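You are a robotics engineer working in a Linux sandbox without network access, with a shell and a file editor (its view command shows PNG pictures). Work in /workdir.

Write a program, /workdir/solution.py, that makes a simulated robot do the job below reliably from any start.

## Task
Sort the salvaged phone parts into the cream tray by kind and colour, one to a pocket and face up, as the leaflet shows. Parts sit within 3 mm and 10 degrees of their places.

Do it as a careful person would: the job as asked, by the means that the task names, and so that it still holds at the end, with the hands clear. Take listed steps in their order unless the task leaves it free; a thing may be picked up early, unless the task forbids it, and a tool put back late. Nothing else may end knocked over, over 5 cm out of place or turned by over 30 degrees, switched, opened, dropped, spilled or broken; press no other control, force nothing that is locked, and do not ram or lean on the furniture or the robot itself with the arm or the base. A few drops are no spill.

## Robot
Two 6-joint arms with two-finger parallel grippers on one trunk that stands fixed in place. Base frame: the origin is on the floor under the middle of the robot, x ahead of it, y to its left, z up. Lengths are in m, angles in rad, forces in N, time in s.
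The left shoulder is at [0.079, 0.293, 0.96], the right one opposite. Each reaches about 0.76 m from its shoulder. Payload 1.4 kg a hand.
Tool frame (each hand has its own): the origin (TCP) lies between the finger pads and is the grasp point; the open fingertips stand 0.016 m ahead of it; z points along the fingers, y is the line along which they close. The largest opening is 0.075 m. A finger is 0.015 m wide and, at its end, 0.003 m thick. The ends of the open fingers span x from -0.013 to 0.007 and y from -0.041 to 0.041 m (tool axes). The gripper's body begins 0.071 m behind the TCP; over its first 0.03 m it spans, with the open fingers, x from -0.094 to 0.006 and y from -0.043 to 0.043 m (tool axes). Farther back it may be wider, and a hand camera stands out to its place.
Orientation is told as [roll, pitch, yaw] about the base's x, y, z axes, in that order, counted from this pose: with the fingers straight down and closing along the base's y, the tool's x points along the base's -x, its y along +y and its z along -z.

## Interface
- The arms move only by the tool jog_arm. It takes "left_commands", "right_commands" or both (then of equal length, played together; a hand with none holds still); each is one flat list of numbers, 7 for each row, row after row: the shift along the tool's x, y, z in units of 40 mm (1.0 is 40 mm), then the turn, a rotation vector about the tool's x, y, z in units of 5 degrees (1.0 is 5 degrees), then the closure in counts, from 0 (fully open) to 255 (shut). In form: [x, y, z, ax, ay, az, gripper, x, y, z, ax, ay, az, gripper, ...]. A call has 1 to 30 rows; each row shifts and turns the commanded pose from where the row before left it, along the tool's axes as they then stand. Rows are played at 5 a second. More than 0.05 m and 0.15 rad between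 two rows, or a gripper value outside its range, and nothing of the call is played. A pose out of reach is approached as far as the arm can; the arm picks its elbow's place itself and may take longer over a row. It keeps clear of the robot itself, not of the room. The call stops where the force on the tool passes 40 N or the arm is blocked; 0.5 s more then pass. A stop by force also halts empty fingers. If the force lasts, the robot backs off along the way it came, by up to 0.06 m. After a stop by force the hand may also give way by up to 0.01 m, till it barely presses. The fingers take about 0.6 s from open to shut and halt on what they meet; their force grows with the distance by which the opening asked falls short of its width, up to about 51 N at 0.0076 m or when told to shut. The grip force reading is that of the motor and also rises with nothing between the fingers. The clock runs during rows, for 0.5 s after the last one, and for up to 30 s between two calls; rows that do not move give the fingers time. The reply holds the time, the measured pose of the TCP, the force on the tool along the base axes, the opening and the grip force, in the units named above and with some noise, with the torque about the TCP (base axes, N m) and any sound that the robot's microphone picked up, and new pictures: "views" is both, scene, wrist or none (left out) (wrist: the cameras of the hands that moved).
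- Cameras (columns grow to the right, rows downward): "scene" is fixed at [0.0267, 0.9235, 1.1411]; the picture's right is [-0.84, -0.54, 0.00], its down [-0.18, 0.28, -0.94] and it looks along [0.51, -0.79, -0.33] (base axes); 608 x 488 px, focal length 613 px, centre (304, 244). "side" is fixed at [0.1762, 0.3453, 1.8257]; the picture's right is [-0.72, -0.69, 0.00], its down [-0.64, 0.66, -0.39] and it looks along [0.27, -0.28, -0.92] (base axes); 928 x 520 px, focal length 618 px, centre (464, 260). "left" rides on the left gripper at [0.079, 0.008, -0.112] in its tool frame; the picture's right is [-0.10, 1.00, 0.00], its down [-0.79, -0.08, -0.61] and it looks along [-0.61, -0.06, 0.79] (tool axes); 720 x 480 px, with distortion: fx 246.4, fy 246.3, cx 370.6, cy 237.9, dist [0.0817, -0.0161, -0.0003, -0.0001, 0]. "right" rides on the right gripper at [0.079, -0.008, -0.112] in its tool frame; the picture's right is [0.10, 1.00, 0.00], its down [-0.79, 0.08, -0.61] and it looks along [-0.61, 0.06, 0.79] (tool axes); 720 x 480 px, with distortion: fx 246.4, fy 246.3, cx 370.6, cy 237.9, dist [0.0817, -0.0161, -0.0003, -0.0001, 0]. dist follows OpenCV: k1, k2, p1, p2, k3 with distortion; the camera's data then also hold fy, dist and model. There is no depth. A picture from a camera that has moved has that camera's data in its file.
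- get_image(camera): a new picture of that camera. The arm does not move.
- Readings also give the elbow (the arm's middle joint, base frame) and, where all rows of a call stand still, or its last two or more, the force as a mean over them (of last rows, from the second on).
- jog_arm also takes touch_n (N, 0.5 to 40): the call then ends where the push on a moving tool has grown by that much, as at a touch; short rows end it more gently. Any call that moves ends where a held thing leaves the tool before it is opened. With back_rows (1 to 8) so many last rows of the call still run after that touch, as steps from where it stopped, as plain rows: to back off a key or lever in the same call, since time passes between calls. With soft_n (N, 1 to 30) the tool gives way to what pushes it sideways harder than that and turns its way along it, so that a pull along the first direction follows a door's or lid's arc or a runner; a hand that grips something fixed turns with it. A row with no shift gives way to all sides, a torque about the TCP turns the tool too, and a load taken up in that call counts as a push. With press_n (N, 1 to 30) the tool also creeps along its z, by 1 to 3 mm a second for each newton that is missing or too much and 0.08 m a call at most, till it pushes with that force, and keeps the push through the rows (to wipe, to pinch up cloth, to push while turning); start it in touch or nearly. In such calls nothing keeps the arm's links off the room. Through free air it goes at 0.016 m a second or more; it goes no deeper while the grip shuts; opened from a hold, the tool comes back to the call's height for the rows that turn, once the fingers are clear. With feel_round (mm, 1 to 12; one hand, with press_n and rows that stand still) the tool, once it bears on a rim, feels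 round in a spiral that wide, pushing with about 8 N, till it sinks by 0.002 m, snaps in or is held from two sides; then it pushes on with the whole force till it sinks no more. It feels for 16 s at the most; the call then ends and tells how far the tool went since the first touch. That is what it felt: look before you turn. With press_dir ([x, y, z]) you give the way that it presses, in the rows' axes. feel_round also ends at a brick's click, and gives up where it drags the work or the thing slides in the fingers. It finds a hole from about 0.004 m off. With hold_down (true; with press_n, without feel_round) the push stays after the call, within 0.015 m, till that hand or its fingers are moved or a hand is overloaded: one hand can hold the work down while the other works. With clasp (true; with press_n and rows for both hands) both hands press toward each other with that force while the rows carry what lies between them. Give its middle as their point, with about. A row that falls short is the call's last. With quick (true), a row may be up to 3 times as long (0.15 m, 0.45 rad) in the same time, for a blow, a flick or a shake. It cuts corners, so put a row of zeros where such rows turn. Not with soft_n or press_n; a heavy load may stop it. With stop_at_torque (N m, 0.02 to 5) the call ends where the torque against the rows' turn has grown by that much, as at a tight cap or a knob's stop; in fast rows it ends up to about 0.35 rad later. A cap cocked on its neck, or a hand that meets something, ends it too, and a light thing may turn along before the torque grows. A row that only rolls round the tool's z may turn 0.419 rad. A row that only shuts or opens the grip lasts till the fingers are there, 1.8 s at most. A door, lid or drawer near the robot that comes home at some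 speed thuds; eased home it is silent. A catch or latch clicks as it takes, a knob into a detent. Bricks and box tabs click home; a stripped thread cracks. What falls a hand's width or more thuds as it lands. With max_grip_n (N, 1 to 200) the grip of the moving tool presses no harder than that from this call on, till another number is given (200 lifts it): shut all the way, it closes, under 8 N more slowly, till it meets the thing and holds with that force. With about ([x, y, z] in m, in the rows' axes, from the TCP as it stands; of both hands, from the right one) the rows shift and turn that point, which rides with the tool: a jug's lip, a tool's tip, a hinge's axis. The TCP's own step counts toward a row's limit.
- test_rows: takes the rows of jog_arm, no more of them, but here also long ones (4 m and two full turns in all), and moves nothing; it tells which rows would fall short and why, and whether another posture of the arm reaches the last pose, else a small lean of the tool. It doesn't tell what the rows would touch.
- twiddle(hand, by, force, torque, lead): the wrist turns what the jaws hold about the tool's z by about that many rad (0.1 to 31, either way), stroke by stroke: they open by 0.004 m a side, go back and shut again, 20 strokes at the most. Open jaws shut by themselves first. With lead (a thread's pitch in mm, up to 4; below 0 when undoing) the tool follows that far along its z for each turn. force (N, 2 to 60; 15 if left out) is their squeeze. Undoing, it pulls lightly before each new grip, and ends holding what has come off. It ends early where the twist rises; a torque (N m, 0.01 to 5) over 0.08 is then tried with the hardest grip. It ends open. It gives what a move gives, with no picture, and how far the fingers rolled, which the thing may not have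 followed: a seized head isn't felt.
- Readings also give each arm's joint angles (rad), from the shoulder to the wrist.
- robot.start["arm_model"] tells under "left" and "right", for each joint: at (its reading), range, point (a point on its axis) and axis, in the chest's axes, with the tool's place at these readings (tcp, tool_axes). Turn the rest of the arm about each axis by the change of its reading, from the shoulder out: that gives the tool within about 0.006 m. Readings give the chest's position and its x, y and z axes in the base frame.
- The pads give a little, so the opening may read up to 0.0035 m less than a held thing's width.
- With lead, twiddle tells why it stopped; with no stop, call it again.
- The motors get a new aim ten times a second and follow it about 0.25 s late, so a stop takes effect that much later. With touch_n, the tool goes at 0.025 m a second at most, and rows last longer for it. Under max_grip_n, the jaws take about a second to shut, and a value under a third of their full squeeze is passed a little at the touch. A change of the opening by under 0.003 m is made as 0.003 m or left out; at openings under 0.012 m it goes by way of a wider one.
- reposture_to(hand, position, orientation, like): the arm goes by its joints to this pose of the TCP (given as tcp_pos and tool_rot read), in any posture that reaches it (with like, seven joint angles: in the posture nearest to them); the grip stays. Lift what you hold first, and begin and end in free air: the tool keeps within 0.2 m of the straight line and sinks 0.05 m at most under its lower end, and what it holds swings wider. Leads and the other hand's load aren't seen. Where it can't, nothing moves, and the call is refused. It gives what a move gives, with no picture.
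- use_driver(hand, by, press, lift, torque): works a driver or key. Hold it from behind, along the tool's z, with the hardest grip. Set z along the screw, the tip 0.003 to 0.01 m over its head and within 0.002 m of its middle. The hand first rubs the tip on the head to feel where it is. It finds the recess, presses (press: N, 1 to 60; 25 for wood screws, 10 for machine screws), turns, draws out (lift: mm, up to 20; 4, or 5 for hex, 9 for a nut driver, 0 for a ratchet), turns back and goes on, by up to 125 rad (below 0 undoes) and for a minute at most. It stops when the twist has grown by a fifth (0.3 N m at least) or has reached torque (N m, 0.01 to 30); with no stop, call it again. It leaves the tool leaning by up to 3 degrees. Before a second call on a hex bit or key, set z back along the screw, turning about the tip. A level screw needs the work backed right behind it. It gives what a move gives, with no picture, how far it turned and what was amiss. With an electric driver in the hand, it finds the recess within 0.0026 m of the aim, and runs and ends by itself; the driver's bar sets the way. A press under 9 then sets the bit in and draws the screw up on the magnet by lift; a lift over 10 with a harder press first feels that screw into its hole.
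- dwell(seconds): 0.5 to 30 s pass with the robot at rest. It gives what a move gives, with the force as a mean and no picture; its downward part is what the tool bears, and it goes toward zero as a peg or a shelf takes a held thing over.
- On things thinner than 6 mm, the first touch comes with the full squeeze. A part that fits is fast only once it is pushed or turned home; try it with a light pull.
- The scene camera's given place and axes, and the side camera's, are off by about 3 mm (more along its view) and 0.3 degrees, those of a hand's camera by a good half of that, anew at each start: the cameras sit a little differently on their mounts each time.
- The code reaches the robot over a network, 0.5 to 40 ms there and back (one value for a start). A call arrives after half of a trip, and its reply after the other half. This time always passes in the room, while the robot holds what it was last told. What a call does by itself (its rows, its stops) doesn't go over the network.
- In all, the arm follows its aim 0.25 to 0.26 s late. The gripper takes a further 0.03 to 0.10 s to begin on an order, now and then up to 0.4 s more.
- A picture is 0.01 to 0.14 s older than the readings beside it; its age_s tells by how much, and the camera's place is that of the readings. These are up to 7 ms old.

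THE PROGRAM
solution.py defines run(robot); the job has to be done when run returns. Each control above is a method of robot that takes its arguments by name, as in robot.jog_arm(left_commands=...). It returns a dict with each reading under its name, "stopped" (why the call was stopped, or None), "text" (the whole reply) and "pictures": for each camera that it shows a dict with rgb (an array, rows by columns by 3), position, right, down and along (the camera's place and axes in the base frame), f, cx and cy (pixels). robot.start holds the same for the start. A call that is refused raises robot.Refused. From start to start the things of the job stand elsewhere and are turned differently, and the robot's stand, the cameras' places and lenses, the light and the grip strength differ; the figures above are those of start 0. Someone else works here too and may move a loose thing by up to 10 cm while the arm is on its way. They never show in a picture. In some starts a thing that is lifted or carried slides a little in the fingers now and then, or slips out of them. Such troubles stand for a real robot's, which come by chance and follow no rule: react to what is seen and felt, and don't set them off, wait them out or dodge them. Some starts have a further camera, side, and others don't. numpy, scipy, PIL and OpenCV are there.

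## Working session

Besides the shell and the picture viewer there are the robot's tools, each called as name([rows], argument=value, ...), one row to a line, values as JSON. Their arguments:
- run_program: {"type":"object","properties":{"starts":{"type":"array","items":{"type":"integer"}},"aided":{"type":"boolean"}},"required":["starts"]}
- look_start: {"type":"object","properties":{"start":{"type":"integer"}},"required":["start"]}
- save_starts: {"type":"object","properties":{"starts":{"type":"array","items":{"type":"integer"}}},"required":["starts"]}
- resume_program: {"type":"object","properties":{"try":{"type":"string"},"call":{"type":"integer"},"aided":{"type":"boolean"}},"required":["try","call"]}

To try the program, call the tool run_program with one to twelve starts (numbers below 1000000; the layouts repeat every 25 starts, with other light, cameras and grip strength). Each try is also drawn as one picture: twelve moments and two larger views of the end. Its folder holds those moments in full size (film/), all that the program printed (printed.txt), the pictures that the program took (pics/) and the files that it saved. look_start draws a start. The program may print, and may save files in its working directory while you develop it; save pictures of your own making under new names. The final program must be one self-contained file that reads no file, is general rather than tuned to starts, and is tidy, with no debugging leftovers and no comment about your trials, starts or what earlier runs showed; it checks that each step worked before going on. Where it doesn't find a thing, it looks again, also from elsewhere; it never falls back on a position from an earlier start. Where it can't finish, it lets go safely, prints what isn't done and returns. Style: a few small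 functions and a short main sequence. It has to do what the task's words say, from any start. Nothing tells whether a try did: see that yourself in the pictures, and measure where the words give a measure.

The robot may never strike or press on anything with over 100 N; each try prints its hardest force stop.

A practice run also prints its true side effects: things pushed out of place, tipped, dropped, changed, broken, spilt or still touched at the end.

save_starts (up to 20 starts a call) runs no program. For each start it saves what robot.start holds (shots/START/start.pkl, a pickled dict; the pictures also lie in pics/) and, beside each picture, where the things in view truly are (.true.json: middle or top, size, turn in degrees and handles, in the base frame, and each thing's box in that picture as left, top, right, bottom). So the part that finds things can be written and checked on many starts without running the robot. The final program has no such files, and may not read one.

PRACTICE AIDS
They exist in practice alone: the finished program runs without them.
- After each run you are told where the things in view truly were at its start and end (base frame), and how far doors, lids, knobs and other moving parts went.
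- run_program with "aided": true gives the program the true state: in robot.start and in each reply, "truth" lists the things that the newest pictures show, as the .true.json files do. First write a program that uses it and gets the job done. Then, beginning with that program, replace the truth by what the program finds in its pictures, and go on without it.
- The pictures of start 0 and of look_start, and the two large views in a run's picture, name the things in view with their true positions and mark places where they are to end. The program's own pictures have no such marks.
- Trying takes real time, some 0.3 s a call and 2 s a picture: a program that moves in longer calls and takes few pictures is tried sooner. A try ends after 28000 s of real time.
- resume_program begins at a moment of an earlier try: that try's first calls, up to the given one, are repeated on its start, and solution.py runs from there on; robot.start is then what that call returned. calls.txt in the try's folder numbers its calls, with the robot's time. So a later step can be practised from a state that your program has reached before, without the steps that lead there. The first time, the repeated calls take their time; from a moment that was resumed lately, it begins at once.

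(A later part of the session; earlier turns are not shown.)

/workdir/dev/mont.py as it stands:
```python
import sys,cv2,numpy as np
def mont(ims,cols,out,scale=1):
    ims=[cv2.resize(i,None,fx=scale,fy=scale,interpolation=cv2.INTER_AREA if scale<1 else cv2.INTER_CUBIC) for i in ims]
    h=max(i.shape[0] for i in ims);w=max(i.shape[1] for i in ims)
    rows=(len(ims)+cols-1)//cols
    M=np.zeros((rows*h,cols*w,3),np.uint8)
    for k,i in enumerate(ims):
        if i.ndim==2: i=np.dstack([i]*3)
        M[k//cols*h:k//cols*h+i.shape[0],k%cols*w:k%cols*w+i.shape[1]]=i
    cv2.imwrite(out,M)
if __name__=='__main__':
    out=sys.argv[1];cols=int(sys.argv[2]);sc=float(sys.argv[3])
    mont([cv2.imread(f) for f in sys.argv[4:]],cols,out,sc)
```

View /workdir/dev/m1.png

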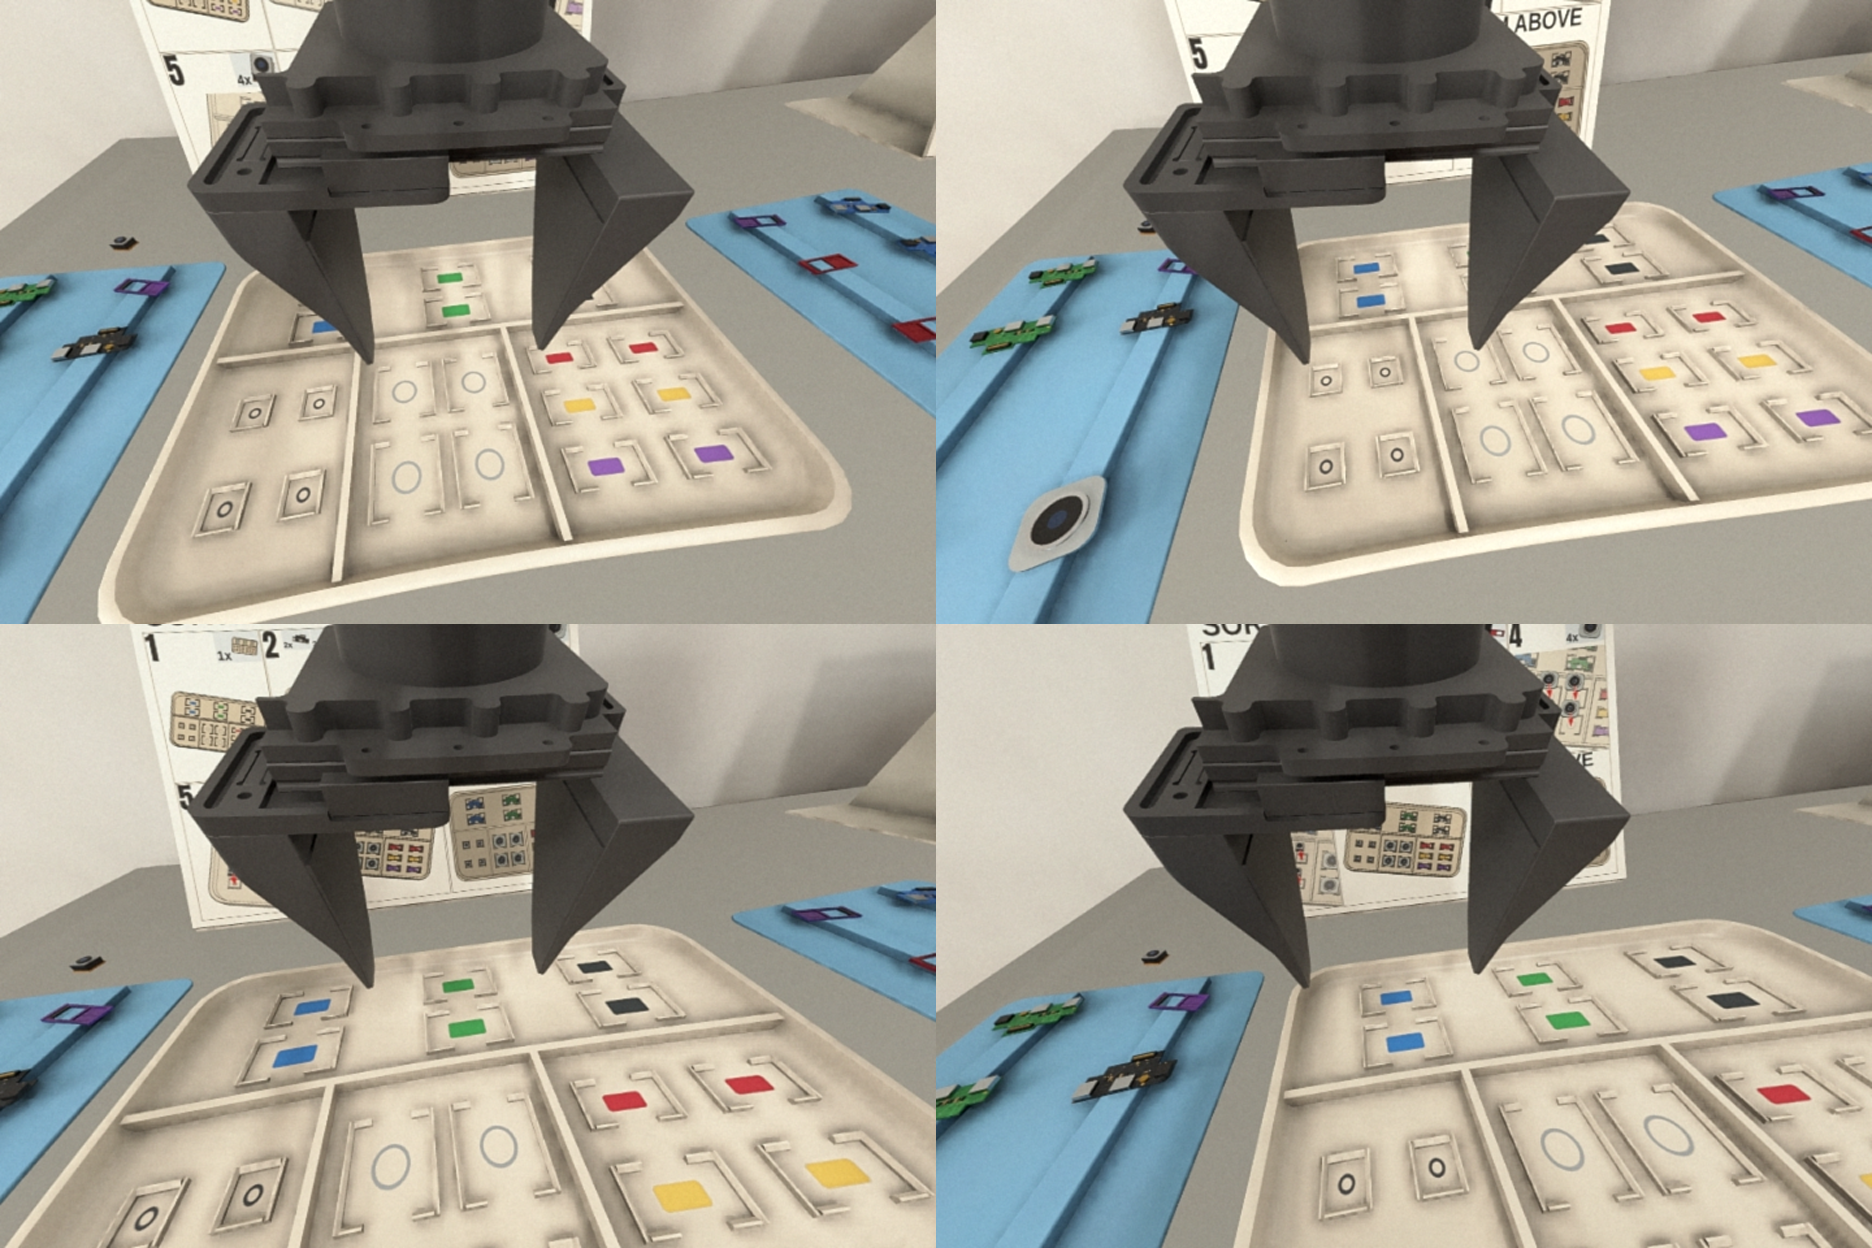

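View /workdir/dev/m2.png

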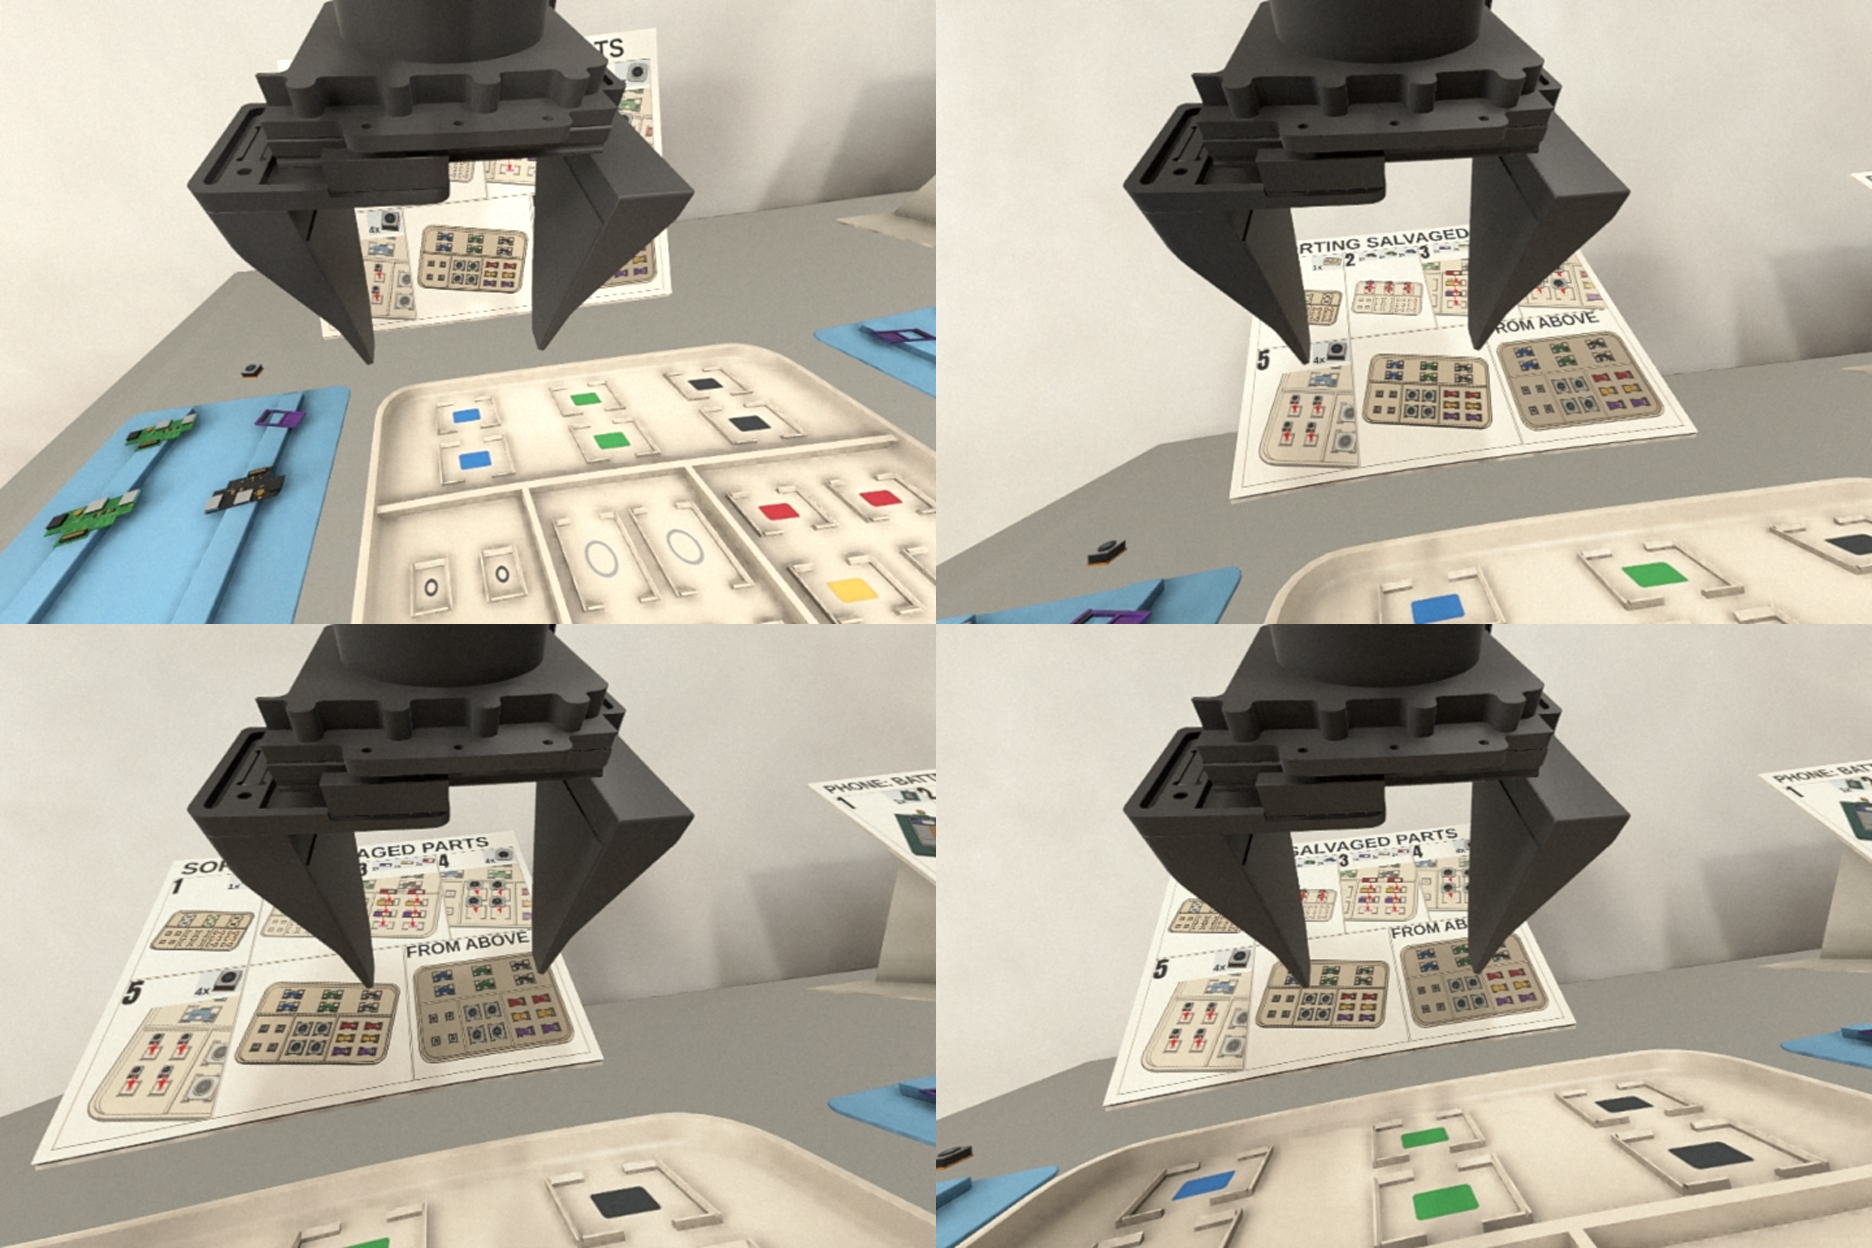

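```bash
cd /workdir; cat > dev/geo.py <<'E'
import numpy as np,cv2,pickle
from scipy.spatial.transform import Rotation as Rot
def camR(p): return np.array([p['right'],p['down'],p['along']],float).T
def proj(p,X,R=None,c=None):
    R=camR(p) if R is None else R; c=np.array(p['position']) if c is None else c
    q=(X-c)@R
    z=np.maximum(q[...,2],1e-6)
    x,y=q[...,0]/z,q[...,1]/z
    if 'dist' in p:
        k1,k2,p1,p2,_=p['dist'];r2=np.minimum(x*x+y*y,3.6)
        d=1+k1*r2+k2*r2*r2
        x,y=x*d+2*p1*x*y+p2*(r2+2*x*x),y*d+p1*(r2+2*y*y)+2*p2*x*y
    return np.stack([p['f']*x+p['cx'],p.get('fy',p['f'])*y+p['cy']],-1)
def ortho(p,x0,x1,y0,y1,z,res,R=None,c=None):
    xs=np.arange(x1,x0,-res);ys=np.arange(y1,y0,-res)
    X=np.stack(np.broadcast_arrays(xs[:,None],ys[None,:],z),-1)
    uv=proj(p,X,R,c).astype(np.float32)
    return cv2.remap(p['rgb'],uv[...,0],uv[...,1],cv2.INTER_CUBIC)
def start(s): return pickle.load(open(f'/workdir/shots/{s}/start.pkl','rb'))
E
cat > dev/t1.py <<'E'
from geo import *
from mont import mont
ims=[]
for s in range(25):
    o=ortho(start(s)['pictures']['side'],0.17,0.78,-0.56,0.62,0.725,0.00125)[...,::-1].copy()
    cv2.putText(o,str(s),(5,25),0,0.8,(0,0,255),2)
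    for x in np.arange(0.2,0.8,0.1): cv2.putText(o,'%.1f'%x,(915,int((0.78-x)/0.00125)),0,0.4,(0,0,255),1)
    for y in np.arange(-0.5,0.61,0.1): cv2.putText(o,'|%.1f'%y,(int((0.62-y)/0.00125),485),0,0.4,(0,0,255),1)
    ims.append(o)
mont(ims[7:15],2,'m1.png');mont(ims[15:25],2,'m2.png')
E
cd dev; python3 t1.py
```

```text
(no output)
```

View /workdir/dev/m1.png

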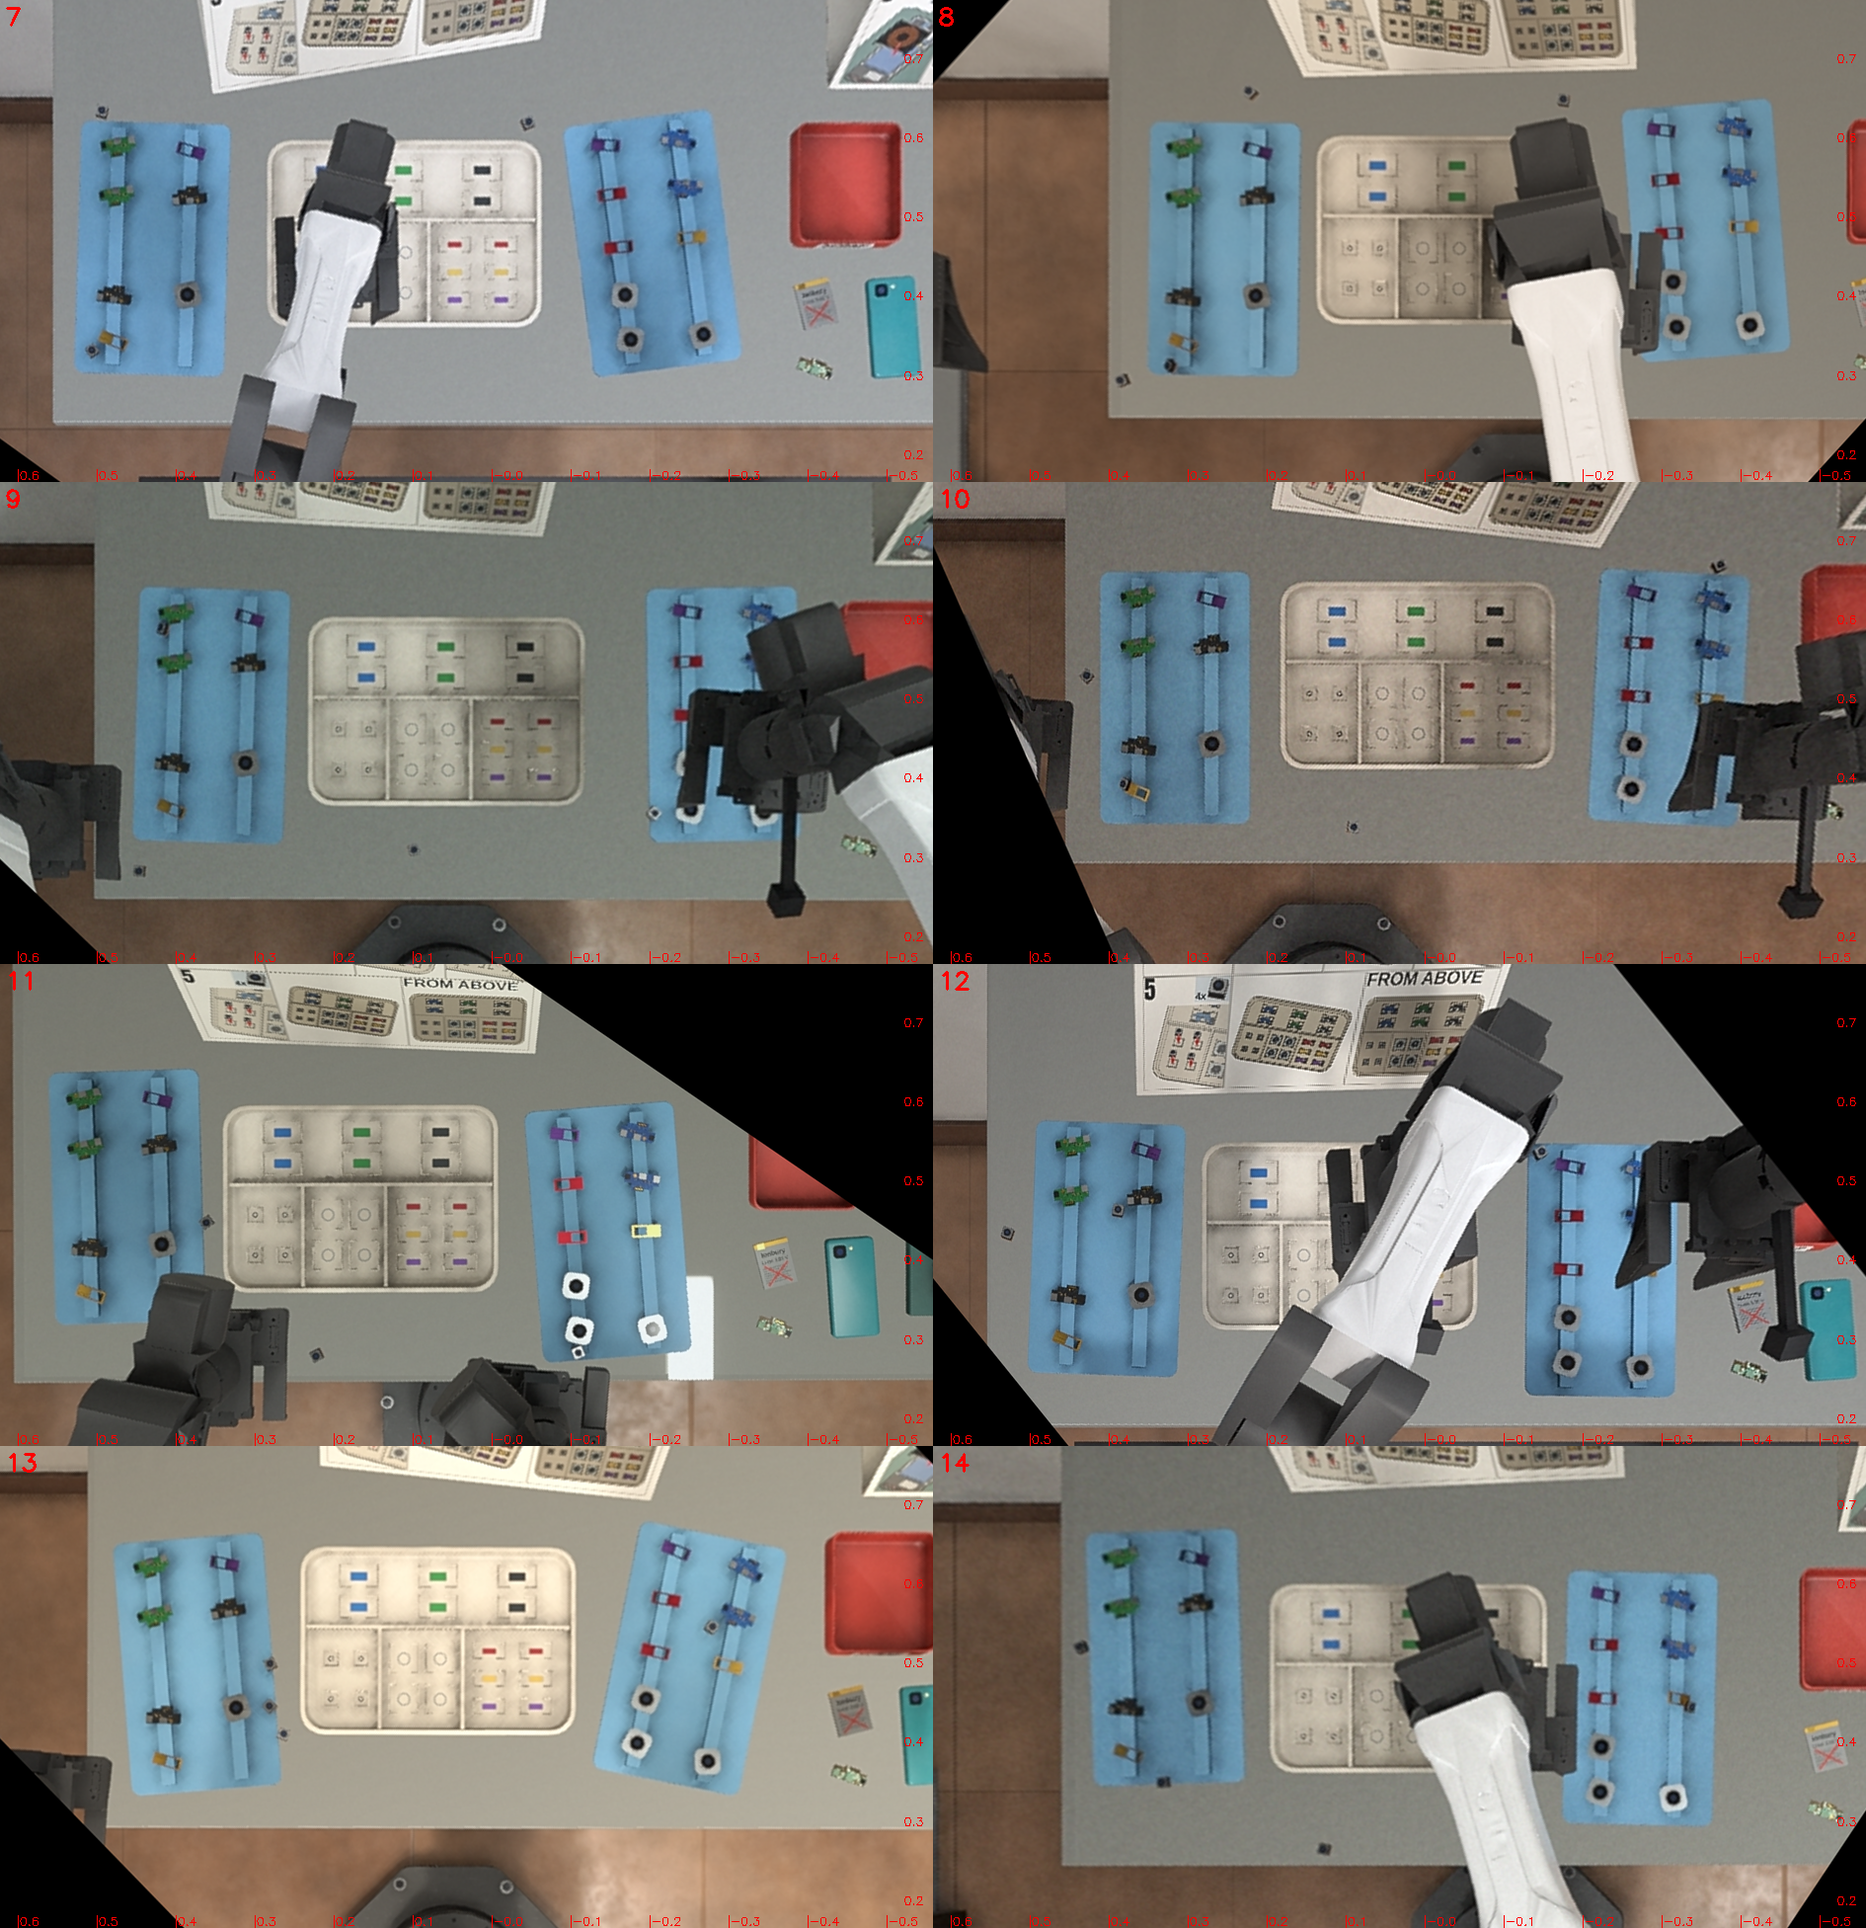

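View /workdir/dev/m2.png

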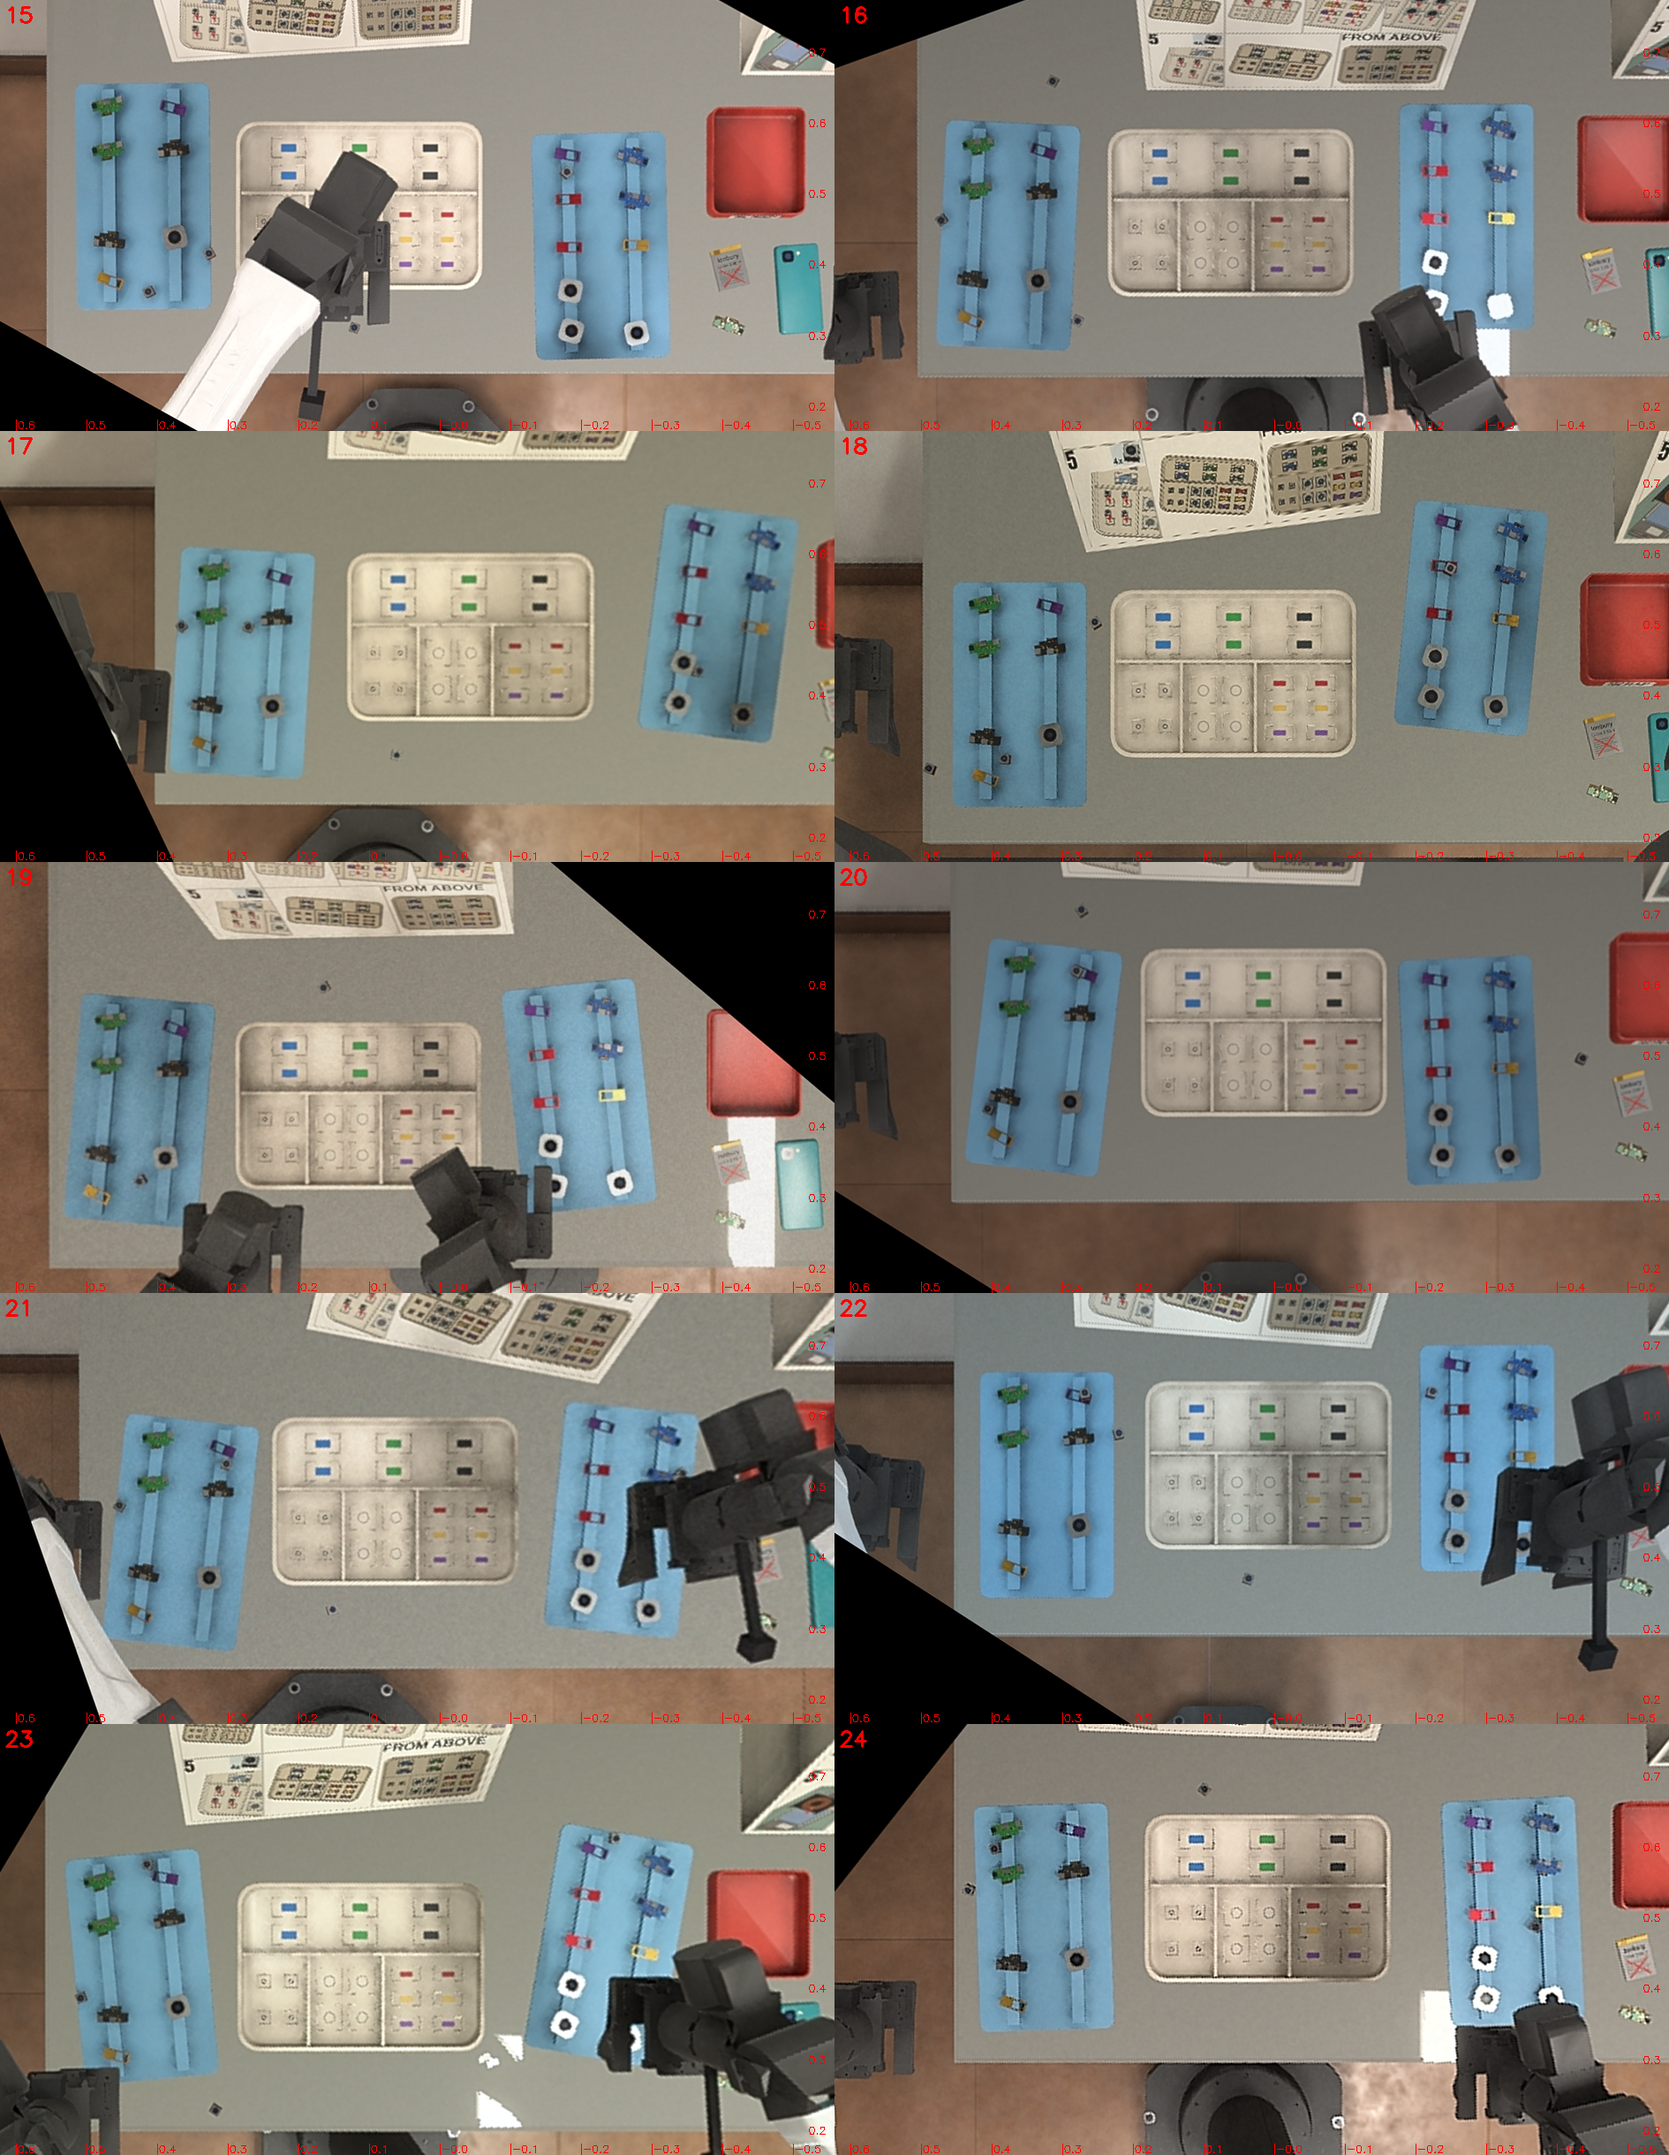

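```bash
cd /workdir/dev; cat > kin.py <<'E'
import numpy as np
from scipy.spatial.transform import Rotation as Rot
R0=np.diag([-1.,1,-1])
def rpy(r,p,y): return Rot.from_euler('xyz',[r,p,y]).as_matrix()@R0
def expm(v): return Rot.from_rotvec(v).as_matrix()
def logm(R): return Rot.from_matrix(R).as_rotvec()
def pose(p,R):
    T=np.eye(4);T[:3,:3]=R;T[:3,3]=p;return T
J6=[0,1,3,4,5,6]
class Kin:
    def __init__(s,st,h):
        m=st['arm_model'][h];C=np.array(st['chest axes']).T;c=np.array(st['chest position'])
        s.at=np.array(m['at'])[J6];s.lim=np.array(m['range'])[J6]
        s.pt=np.array(m['point'])[J6]@C.T+c;s.ax=np.array(m['axis'])[J6]@C.T;s.ax/=np.linalg.norm(s.ax,axis=1)[:,None]
        s.T0=pose(C@m['tcp']+c,Rot.from_matrix(C@np.array(m['tool_axes']).T).as_matrix())
    def fk(s,q,jac=False):
        T=np.eye(4);A=[];P=[]
        Rs=expm(s.ax*(q-s.at)[:,None])
        for R,a,p in zip(Rs,s.ax,s.pt):
            A.append(T[:3,:3]@a);P.append(T[:3,:3]@p+T[:3,3])
            T=T@pose(p-R@p,R)
        T=T@s.T0
        if not jac: return T
        A=np.array(A);P=np.array(P)
        return T,np.hstack([np.cross(A,T[:3,3]-P),A]).T
    def ik(s,T,q=None,n=40):
        q=s.at.copy() if q is None else q.copy()
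        for i in range(n):
            F,J=s.fk(q,True)
            e=np.r_[T[:3,3]-F[:3,3],logm(T[:3,:3]@F[:3,:3].T)]
            if np.abs(e).max()<1e-6: return q,True
            d=np.linalg.solve(J.T@J+1e-6*np.eye(6),J.T@e)
            q=np.clip(q+d/max(1,np.abs(d).max()/0.4),s.lim[:,0],s.lim[:,1])
        return q,False
E
cat > t2.py <<'E'
from kin import *;from geo import *
st=start(2);K=Kin(st,'left')
np.set_printoptions(precision=4,suppress=True,linewidth=160)
q=np.array([0,0,np.pi/2,0,np.pi/2,0]);T,J=K.fk(q,True);print(T);print(J)
for yaw in [0,45,90,-90]:
  print('yaw',yaw,'min outward tilt (deg) with elbow>0.35')
  for x in np.arange(0.72,0.2,-0.04):
    row=[]
    for y in np.arange(0.54,-0.2,-0.06):
        r='  -'
        for t in [0,10,-10,20,-20,30,-30,40,-40,50,60]:
            q,ok=K.ik(pose([x,y,0.74],rpy(0,-np.radians(t),np.radians(yaw))),n=20)
            if ok and q[2]>0.35: r='%3d'%t;break
        row.append(r)
    print('%.2f'%x,' '.join(row))
  print('    ',' '.join('%3d'%round(y*100) for y in np.arange(0.54,-0.2,-0.06)))
E
python3 t2.py
```

```text
[[ 0.0001  0.0003  1.      0.5654]
 [-0.      1.     -0.0003  0.2999]
 [-1.     -0.      0.0001  1.2402]
 [ 0.      0.      0.      1.    ]]
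[[-0.0002  0.2801  0.0161 -0.0439  0.0001 -0.    ]
 [-0.5053 -0.0001 -0.      0.      0.1663 -0.044 ]
 [-0.     -0.4853 -0.4853 -0.2403  0.      0.0001]
 [ 0.      0.0004  0.0004  0.0004 -0.0001 -1.    ]
 [ 0.      1.      1.      1.     -0.      0.0003]
 [-1.      0.     -0.      0.      1.     -0.0001]]
yaw 0 min outward tilt (deg) with elbow>0.35
0.72  60  50  50  50  50  50  50  50  60   -   -   -   -
0.68  50  40  40  40  40  40  40  40  50  60   -   -   -
0.64  40  30  30  30  30  30  30  30  40  50  60   -   -
0.60  30  20  20  20  20  20  20  20  30  40  50   -   -
0.56  20  10  10  10  10  10  10  10  20  30  40  50   -
0.52  10  10   0   0   0   0   0  10  10  20  30  40   -
0.48   0   0   0   0   0   0   0   0   0  10  20  40  60
0.44   0   0   0   0   0   0   0   0   0   0  10  30  50
0.40   0   0   0   0   0   0   0   0   0   0   0  20  40
0.36   0   0   0   0   0   0   0   0   0   0   0  10  30
0.32   0   0   0   0   0   0   0   0   0   0   0   0  20
0.28   0   0   0   0   0   0   0   0   0   0   0   0  10
0.24   0   0   0   0   0   0   0   0   0   0   0   0   0
      54  48  42  36  30  24  18  12   6   0  -6 -12 -18
yaw 45 min outward tilt (deg) with elbow>0.35
0.72  60  60  60  60  60   -   -   -   -   -   -   -   -
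0.68  50  50  40  40  40  50  60   -   -   -   -   -   -
0.64  40  30  30  30  30  30  40  60   -   -   -   -   -
0.60  30  20  20  20  20  20  20  30   -   -   -   -   -
0.56  20  10  10  10   0   0  10  10  30   -   -   -   -
0.52  10   0   0   0   0   0   0   0   0  40   -   -   -
0.48   0   0   0   0   0   0   0   0   0   0   -   -   -
0.44   0   0   0   0   0   0   0   0   0   0   0   -   -
0.40   0   0   0   0   0   0   0   0   0   0   0   -   -
0.36   0   0   0   0   0   0   0   0   0   0   0   0   -
0.32   0   0   0   0   0   0   0   0   0   0   0   0   0
0.28   0   0   0   0   0   0   0   0   0   0   0   0   0
0.24   0   0   0   0   0   0   0   0   0   0   0   0   0
      54  48  42  36  30  24  18  12   6   0  -6 -12 -18
yaw 90 min outward tilt (deg) with elbow>0.35
0.72   -   -   -   -   -   -   -   -   -   -   -   -   -
0.68   -   -   -   -   -   -   -   -   -   -   -   -   -
0.64   -   -   -   -   -   -   -   -   -   -   -   -   -
0.60  60  50   -   -   -   -   -   -   -   -   -   -   -
0.56  30  10   0   0   0   0   0   0 -10 -20   -   -   -
0.52  10   0   0   0   0   0   0   0   0 -10   -   -   -
0.48   0   0   0   0   0   0   0   0   0 -20   -   -   -
0.44   0   0   0   0   0   0   0   0   0   -   -   -   -
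0.40   0   0   0   0   0   0   0   0 -10   -   -   -   -
0.36   0   0   0   0   0   0   0   0 -20   -   -   -   -
0.32   0   0   0   0   0   0   0   0 -30   -   -   -   -
0.28   0   0   0   0   0   0   0 -10   -   -   -   -   -
0.24   0   0   0   0   0   0   0 -20   -   -   -   -   -
      54  48  42  36  30  24  18  12   6   0  -6 -12 -18
yaw -90 min outward tilt (deg) with elbow>0.35
0.72   -   -   -   -   -   -   -   -   -   -   -   -   -
0.68   -   -   -   -   -   -   -   -   -   -   -   -   -
0.64   -   -   -   -   -   -   -   -   -   -   -   -   -
0.60   -   -   -   -   -   -   -  50  60  60   -   -   -
0.56 -10   0   0   0   0   0   0  10  30  40  50  60   -
0.52   0   0   0   0   0   0   0   0  10  20  30  50  60
0.48   0   0   0   0   0   0   0   0   0  10  20  40  50
0.44   0   0   0   0   0   0   0   0   0   0  10  30  40
0.40 -10   0   0   0   0   0   0   0   0   0   0  20  30
0.36 -20   0   0   0   0   0   0   0   0   0   0  10  20
0.32 -30   0   0   0   0   0   0   0   0   0   0   0  20
0.28   - -10   0   0   0   0   0   0   0   0   0   0  10
0.24   - -20   0   0   0   0   0   0   0   0   0   0  10
      54  48  42  36  30  24  18  12   6   0  -6 -12 -18
```

```bash
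cd /workdir; cat > dev/xarm.py <<'E'
import numpy as np, pickle, time
from kin import *
LOG=[]
np.set_printoptions(precision=4,suppress=True,linewidth=200)
class Arm:
    def __init__(s,robot,h):
        s.r=robot;s.h=h;s.g=0;s.K=Kin(robot.start,h);s.read(robot.start);s.p=s.mp.copy();s.R=s.mR.copy();s.q=s.mq.copy()
    def read(s,o):
        s.mp=np.array(o[s.h+'_tcp_pos']);s.mR=rpy(*o[s.h+'_tool_rot']);s.o=o
        s.rq=np.array(o[s.h+'_joint angles'])[J6]
        s.mq=s.K.ik(pose(s.mp,s.mR),s.rq)[0]
    def go(s,p,R,g=None,views='wrist',step=0.03,hold=2,tag='',quiet=False,**k):
        p=np.array(p,float)
        q,ok=s.K.ik(pose(p,R),s.q)
        if not ok or q[2]<0.15: print('unreachable',p);return
        if g is not None: s.g=g
        rv=logm(s.R.T@R)
        n=int(max(1,np.ceil(np.linalg.norm(p-s.p)/step),np.ceil(np.linalg.norm(rv)/0.12)))
        rows=[];Rc=s.R
        for i in range(n):
            rows+=list(Rc.T@(p-s.p)/n/0.04)+list(rv/n/np.radians(5))+[s.g]
            Rc=Rc@expm(rv/n)
        rows+=[0,0,0,0,0,0,s.g]*min(hold,30-n)
        o=s.r.jog_arm(**{s.h+'_commands':[float(x) for x in rows]},views=views,**k)
        s.p,s.R,s.q=p,R,q;s.read(o)
        if not quiet: print(tag,s.h[0],p,'err',np.round((s.mp-p)*1e3,1),'dq',np.round((s.mq-q)*1e3,1),o['stopped'] or '',o[s.h+'_wrist_force'],o[s.h+'_grip_width'],o['t'])
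        LOG.append(dict(tag=tag,h=s.h,p=p,R=R,q=q,mq=s.mq,o=o))
        return o
def save(robot): pickle.dump((robot.start,LOG),open('log.pkl','wb'))
E
cat > solution.py <<'E'
import sys; sys.path.insert(0,'/workdir/dev')
from xarm import *
def run(robot):
    L=Arm(robot,'left');Rr=Arm(robot,'right')
    Rr.go([0.3,-0.4,0.95],rpy(0,0,0),views='none')
    R=rpy(0,-0.35,0);p=np.array([0.48,0.15,0.80])
    L.go(p+[0,0,0.05],R,views='none');L.go(p,R,views='none');L.go(p,R,views='none');L.go(p,R,views='none',hold=10)
    for ax in range(3):
        for d in list(range(1,9))+list(range(7,-9,-1))+[-4,0]:
            e=np.zeros(3);e[ax]=d*0.0015
            L.go(p+e,R,views='none',hold=0,tag='id%d'%ax)
    # leaflet
    for y in np.arange(0.0,0.34,0.04):
        for x,z,t in [(0.60,0.80,0.7),(0.63,0.86,0.9),(0.67,0.93,1.05)]:
            L.go([x,y,z],rpy(0,-t,0),tag='leaf')
    L.go([0.45,0.2,0.9],rpy(0,-0.3,0))
    save(robot)
E
```

```text
(no output)
```

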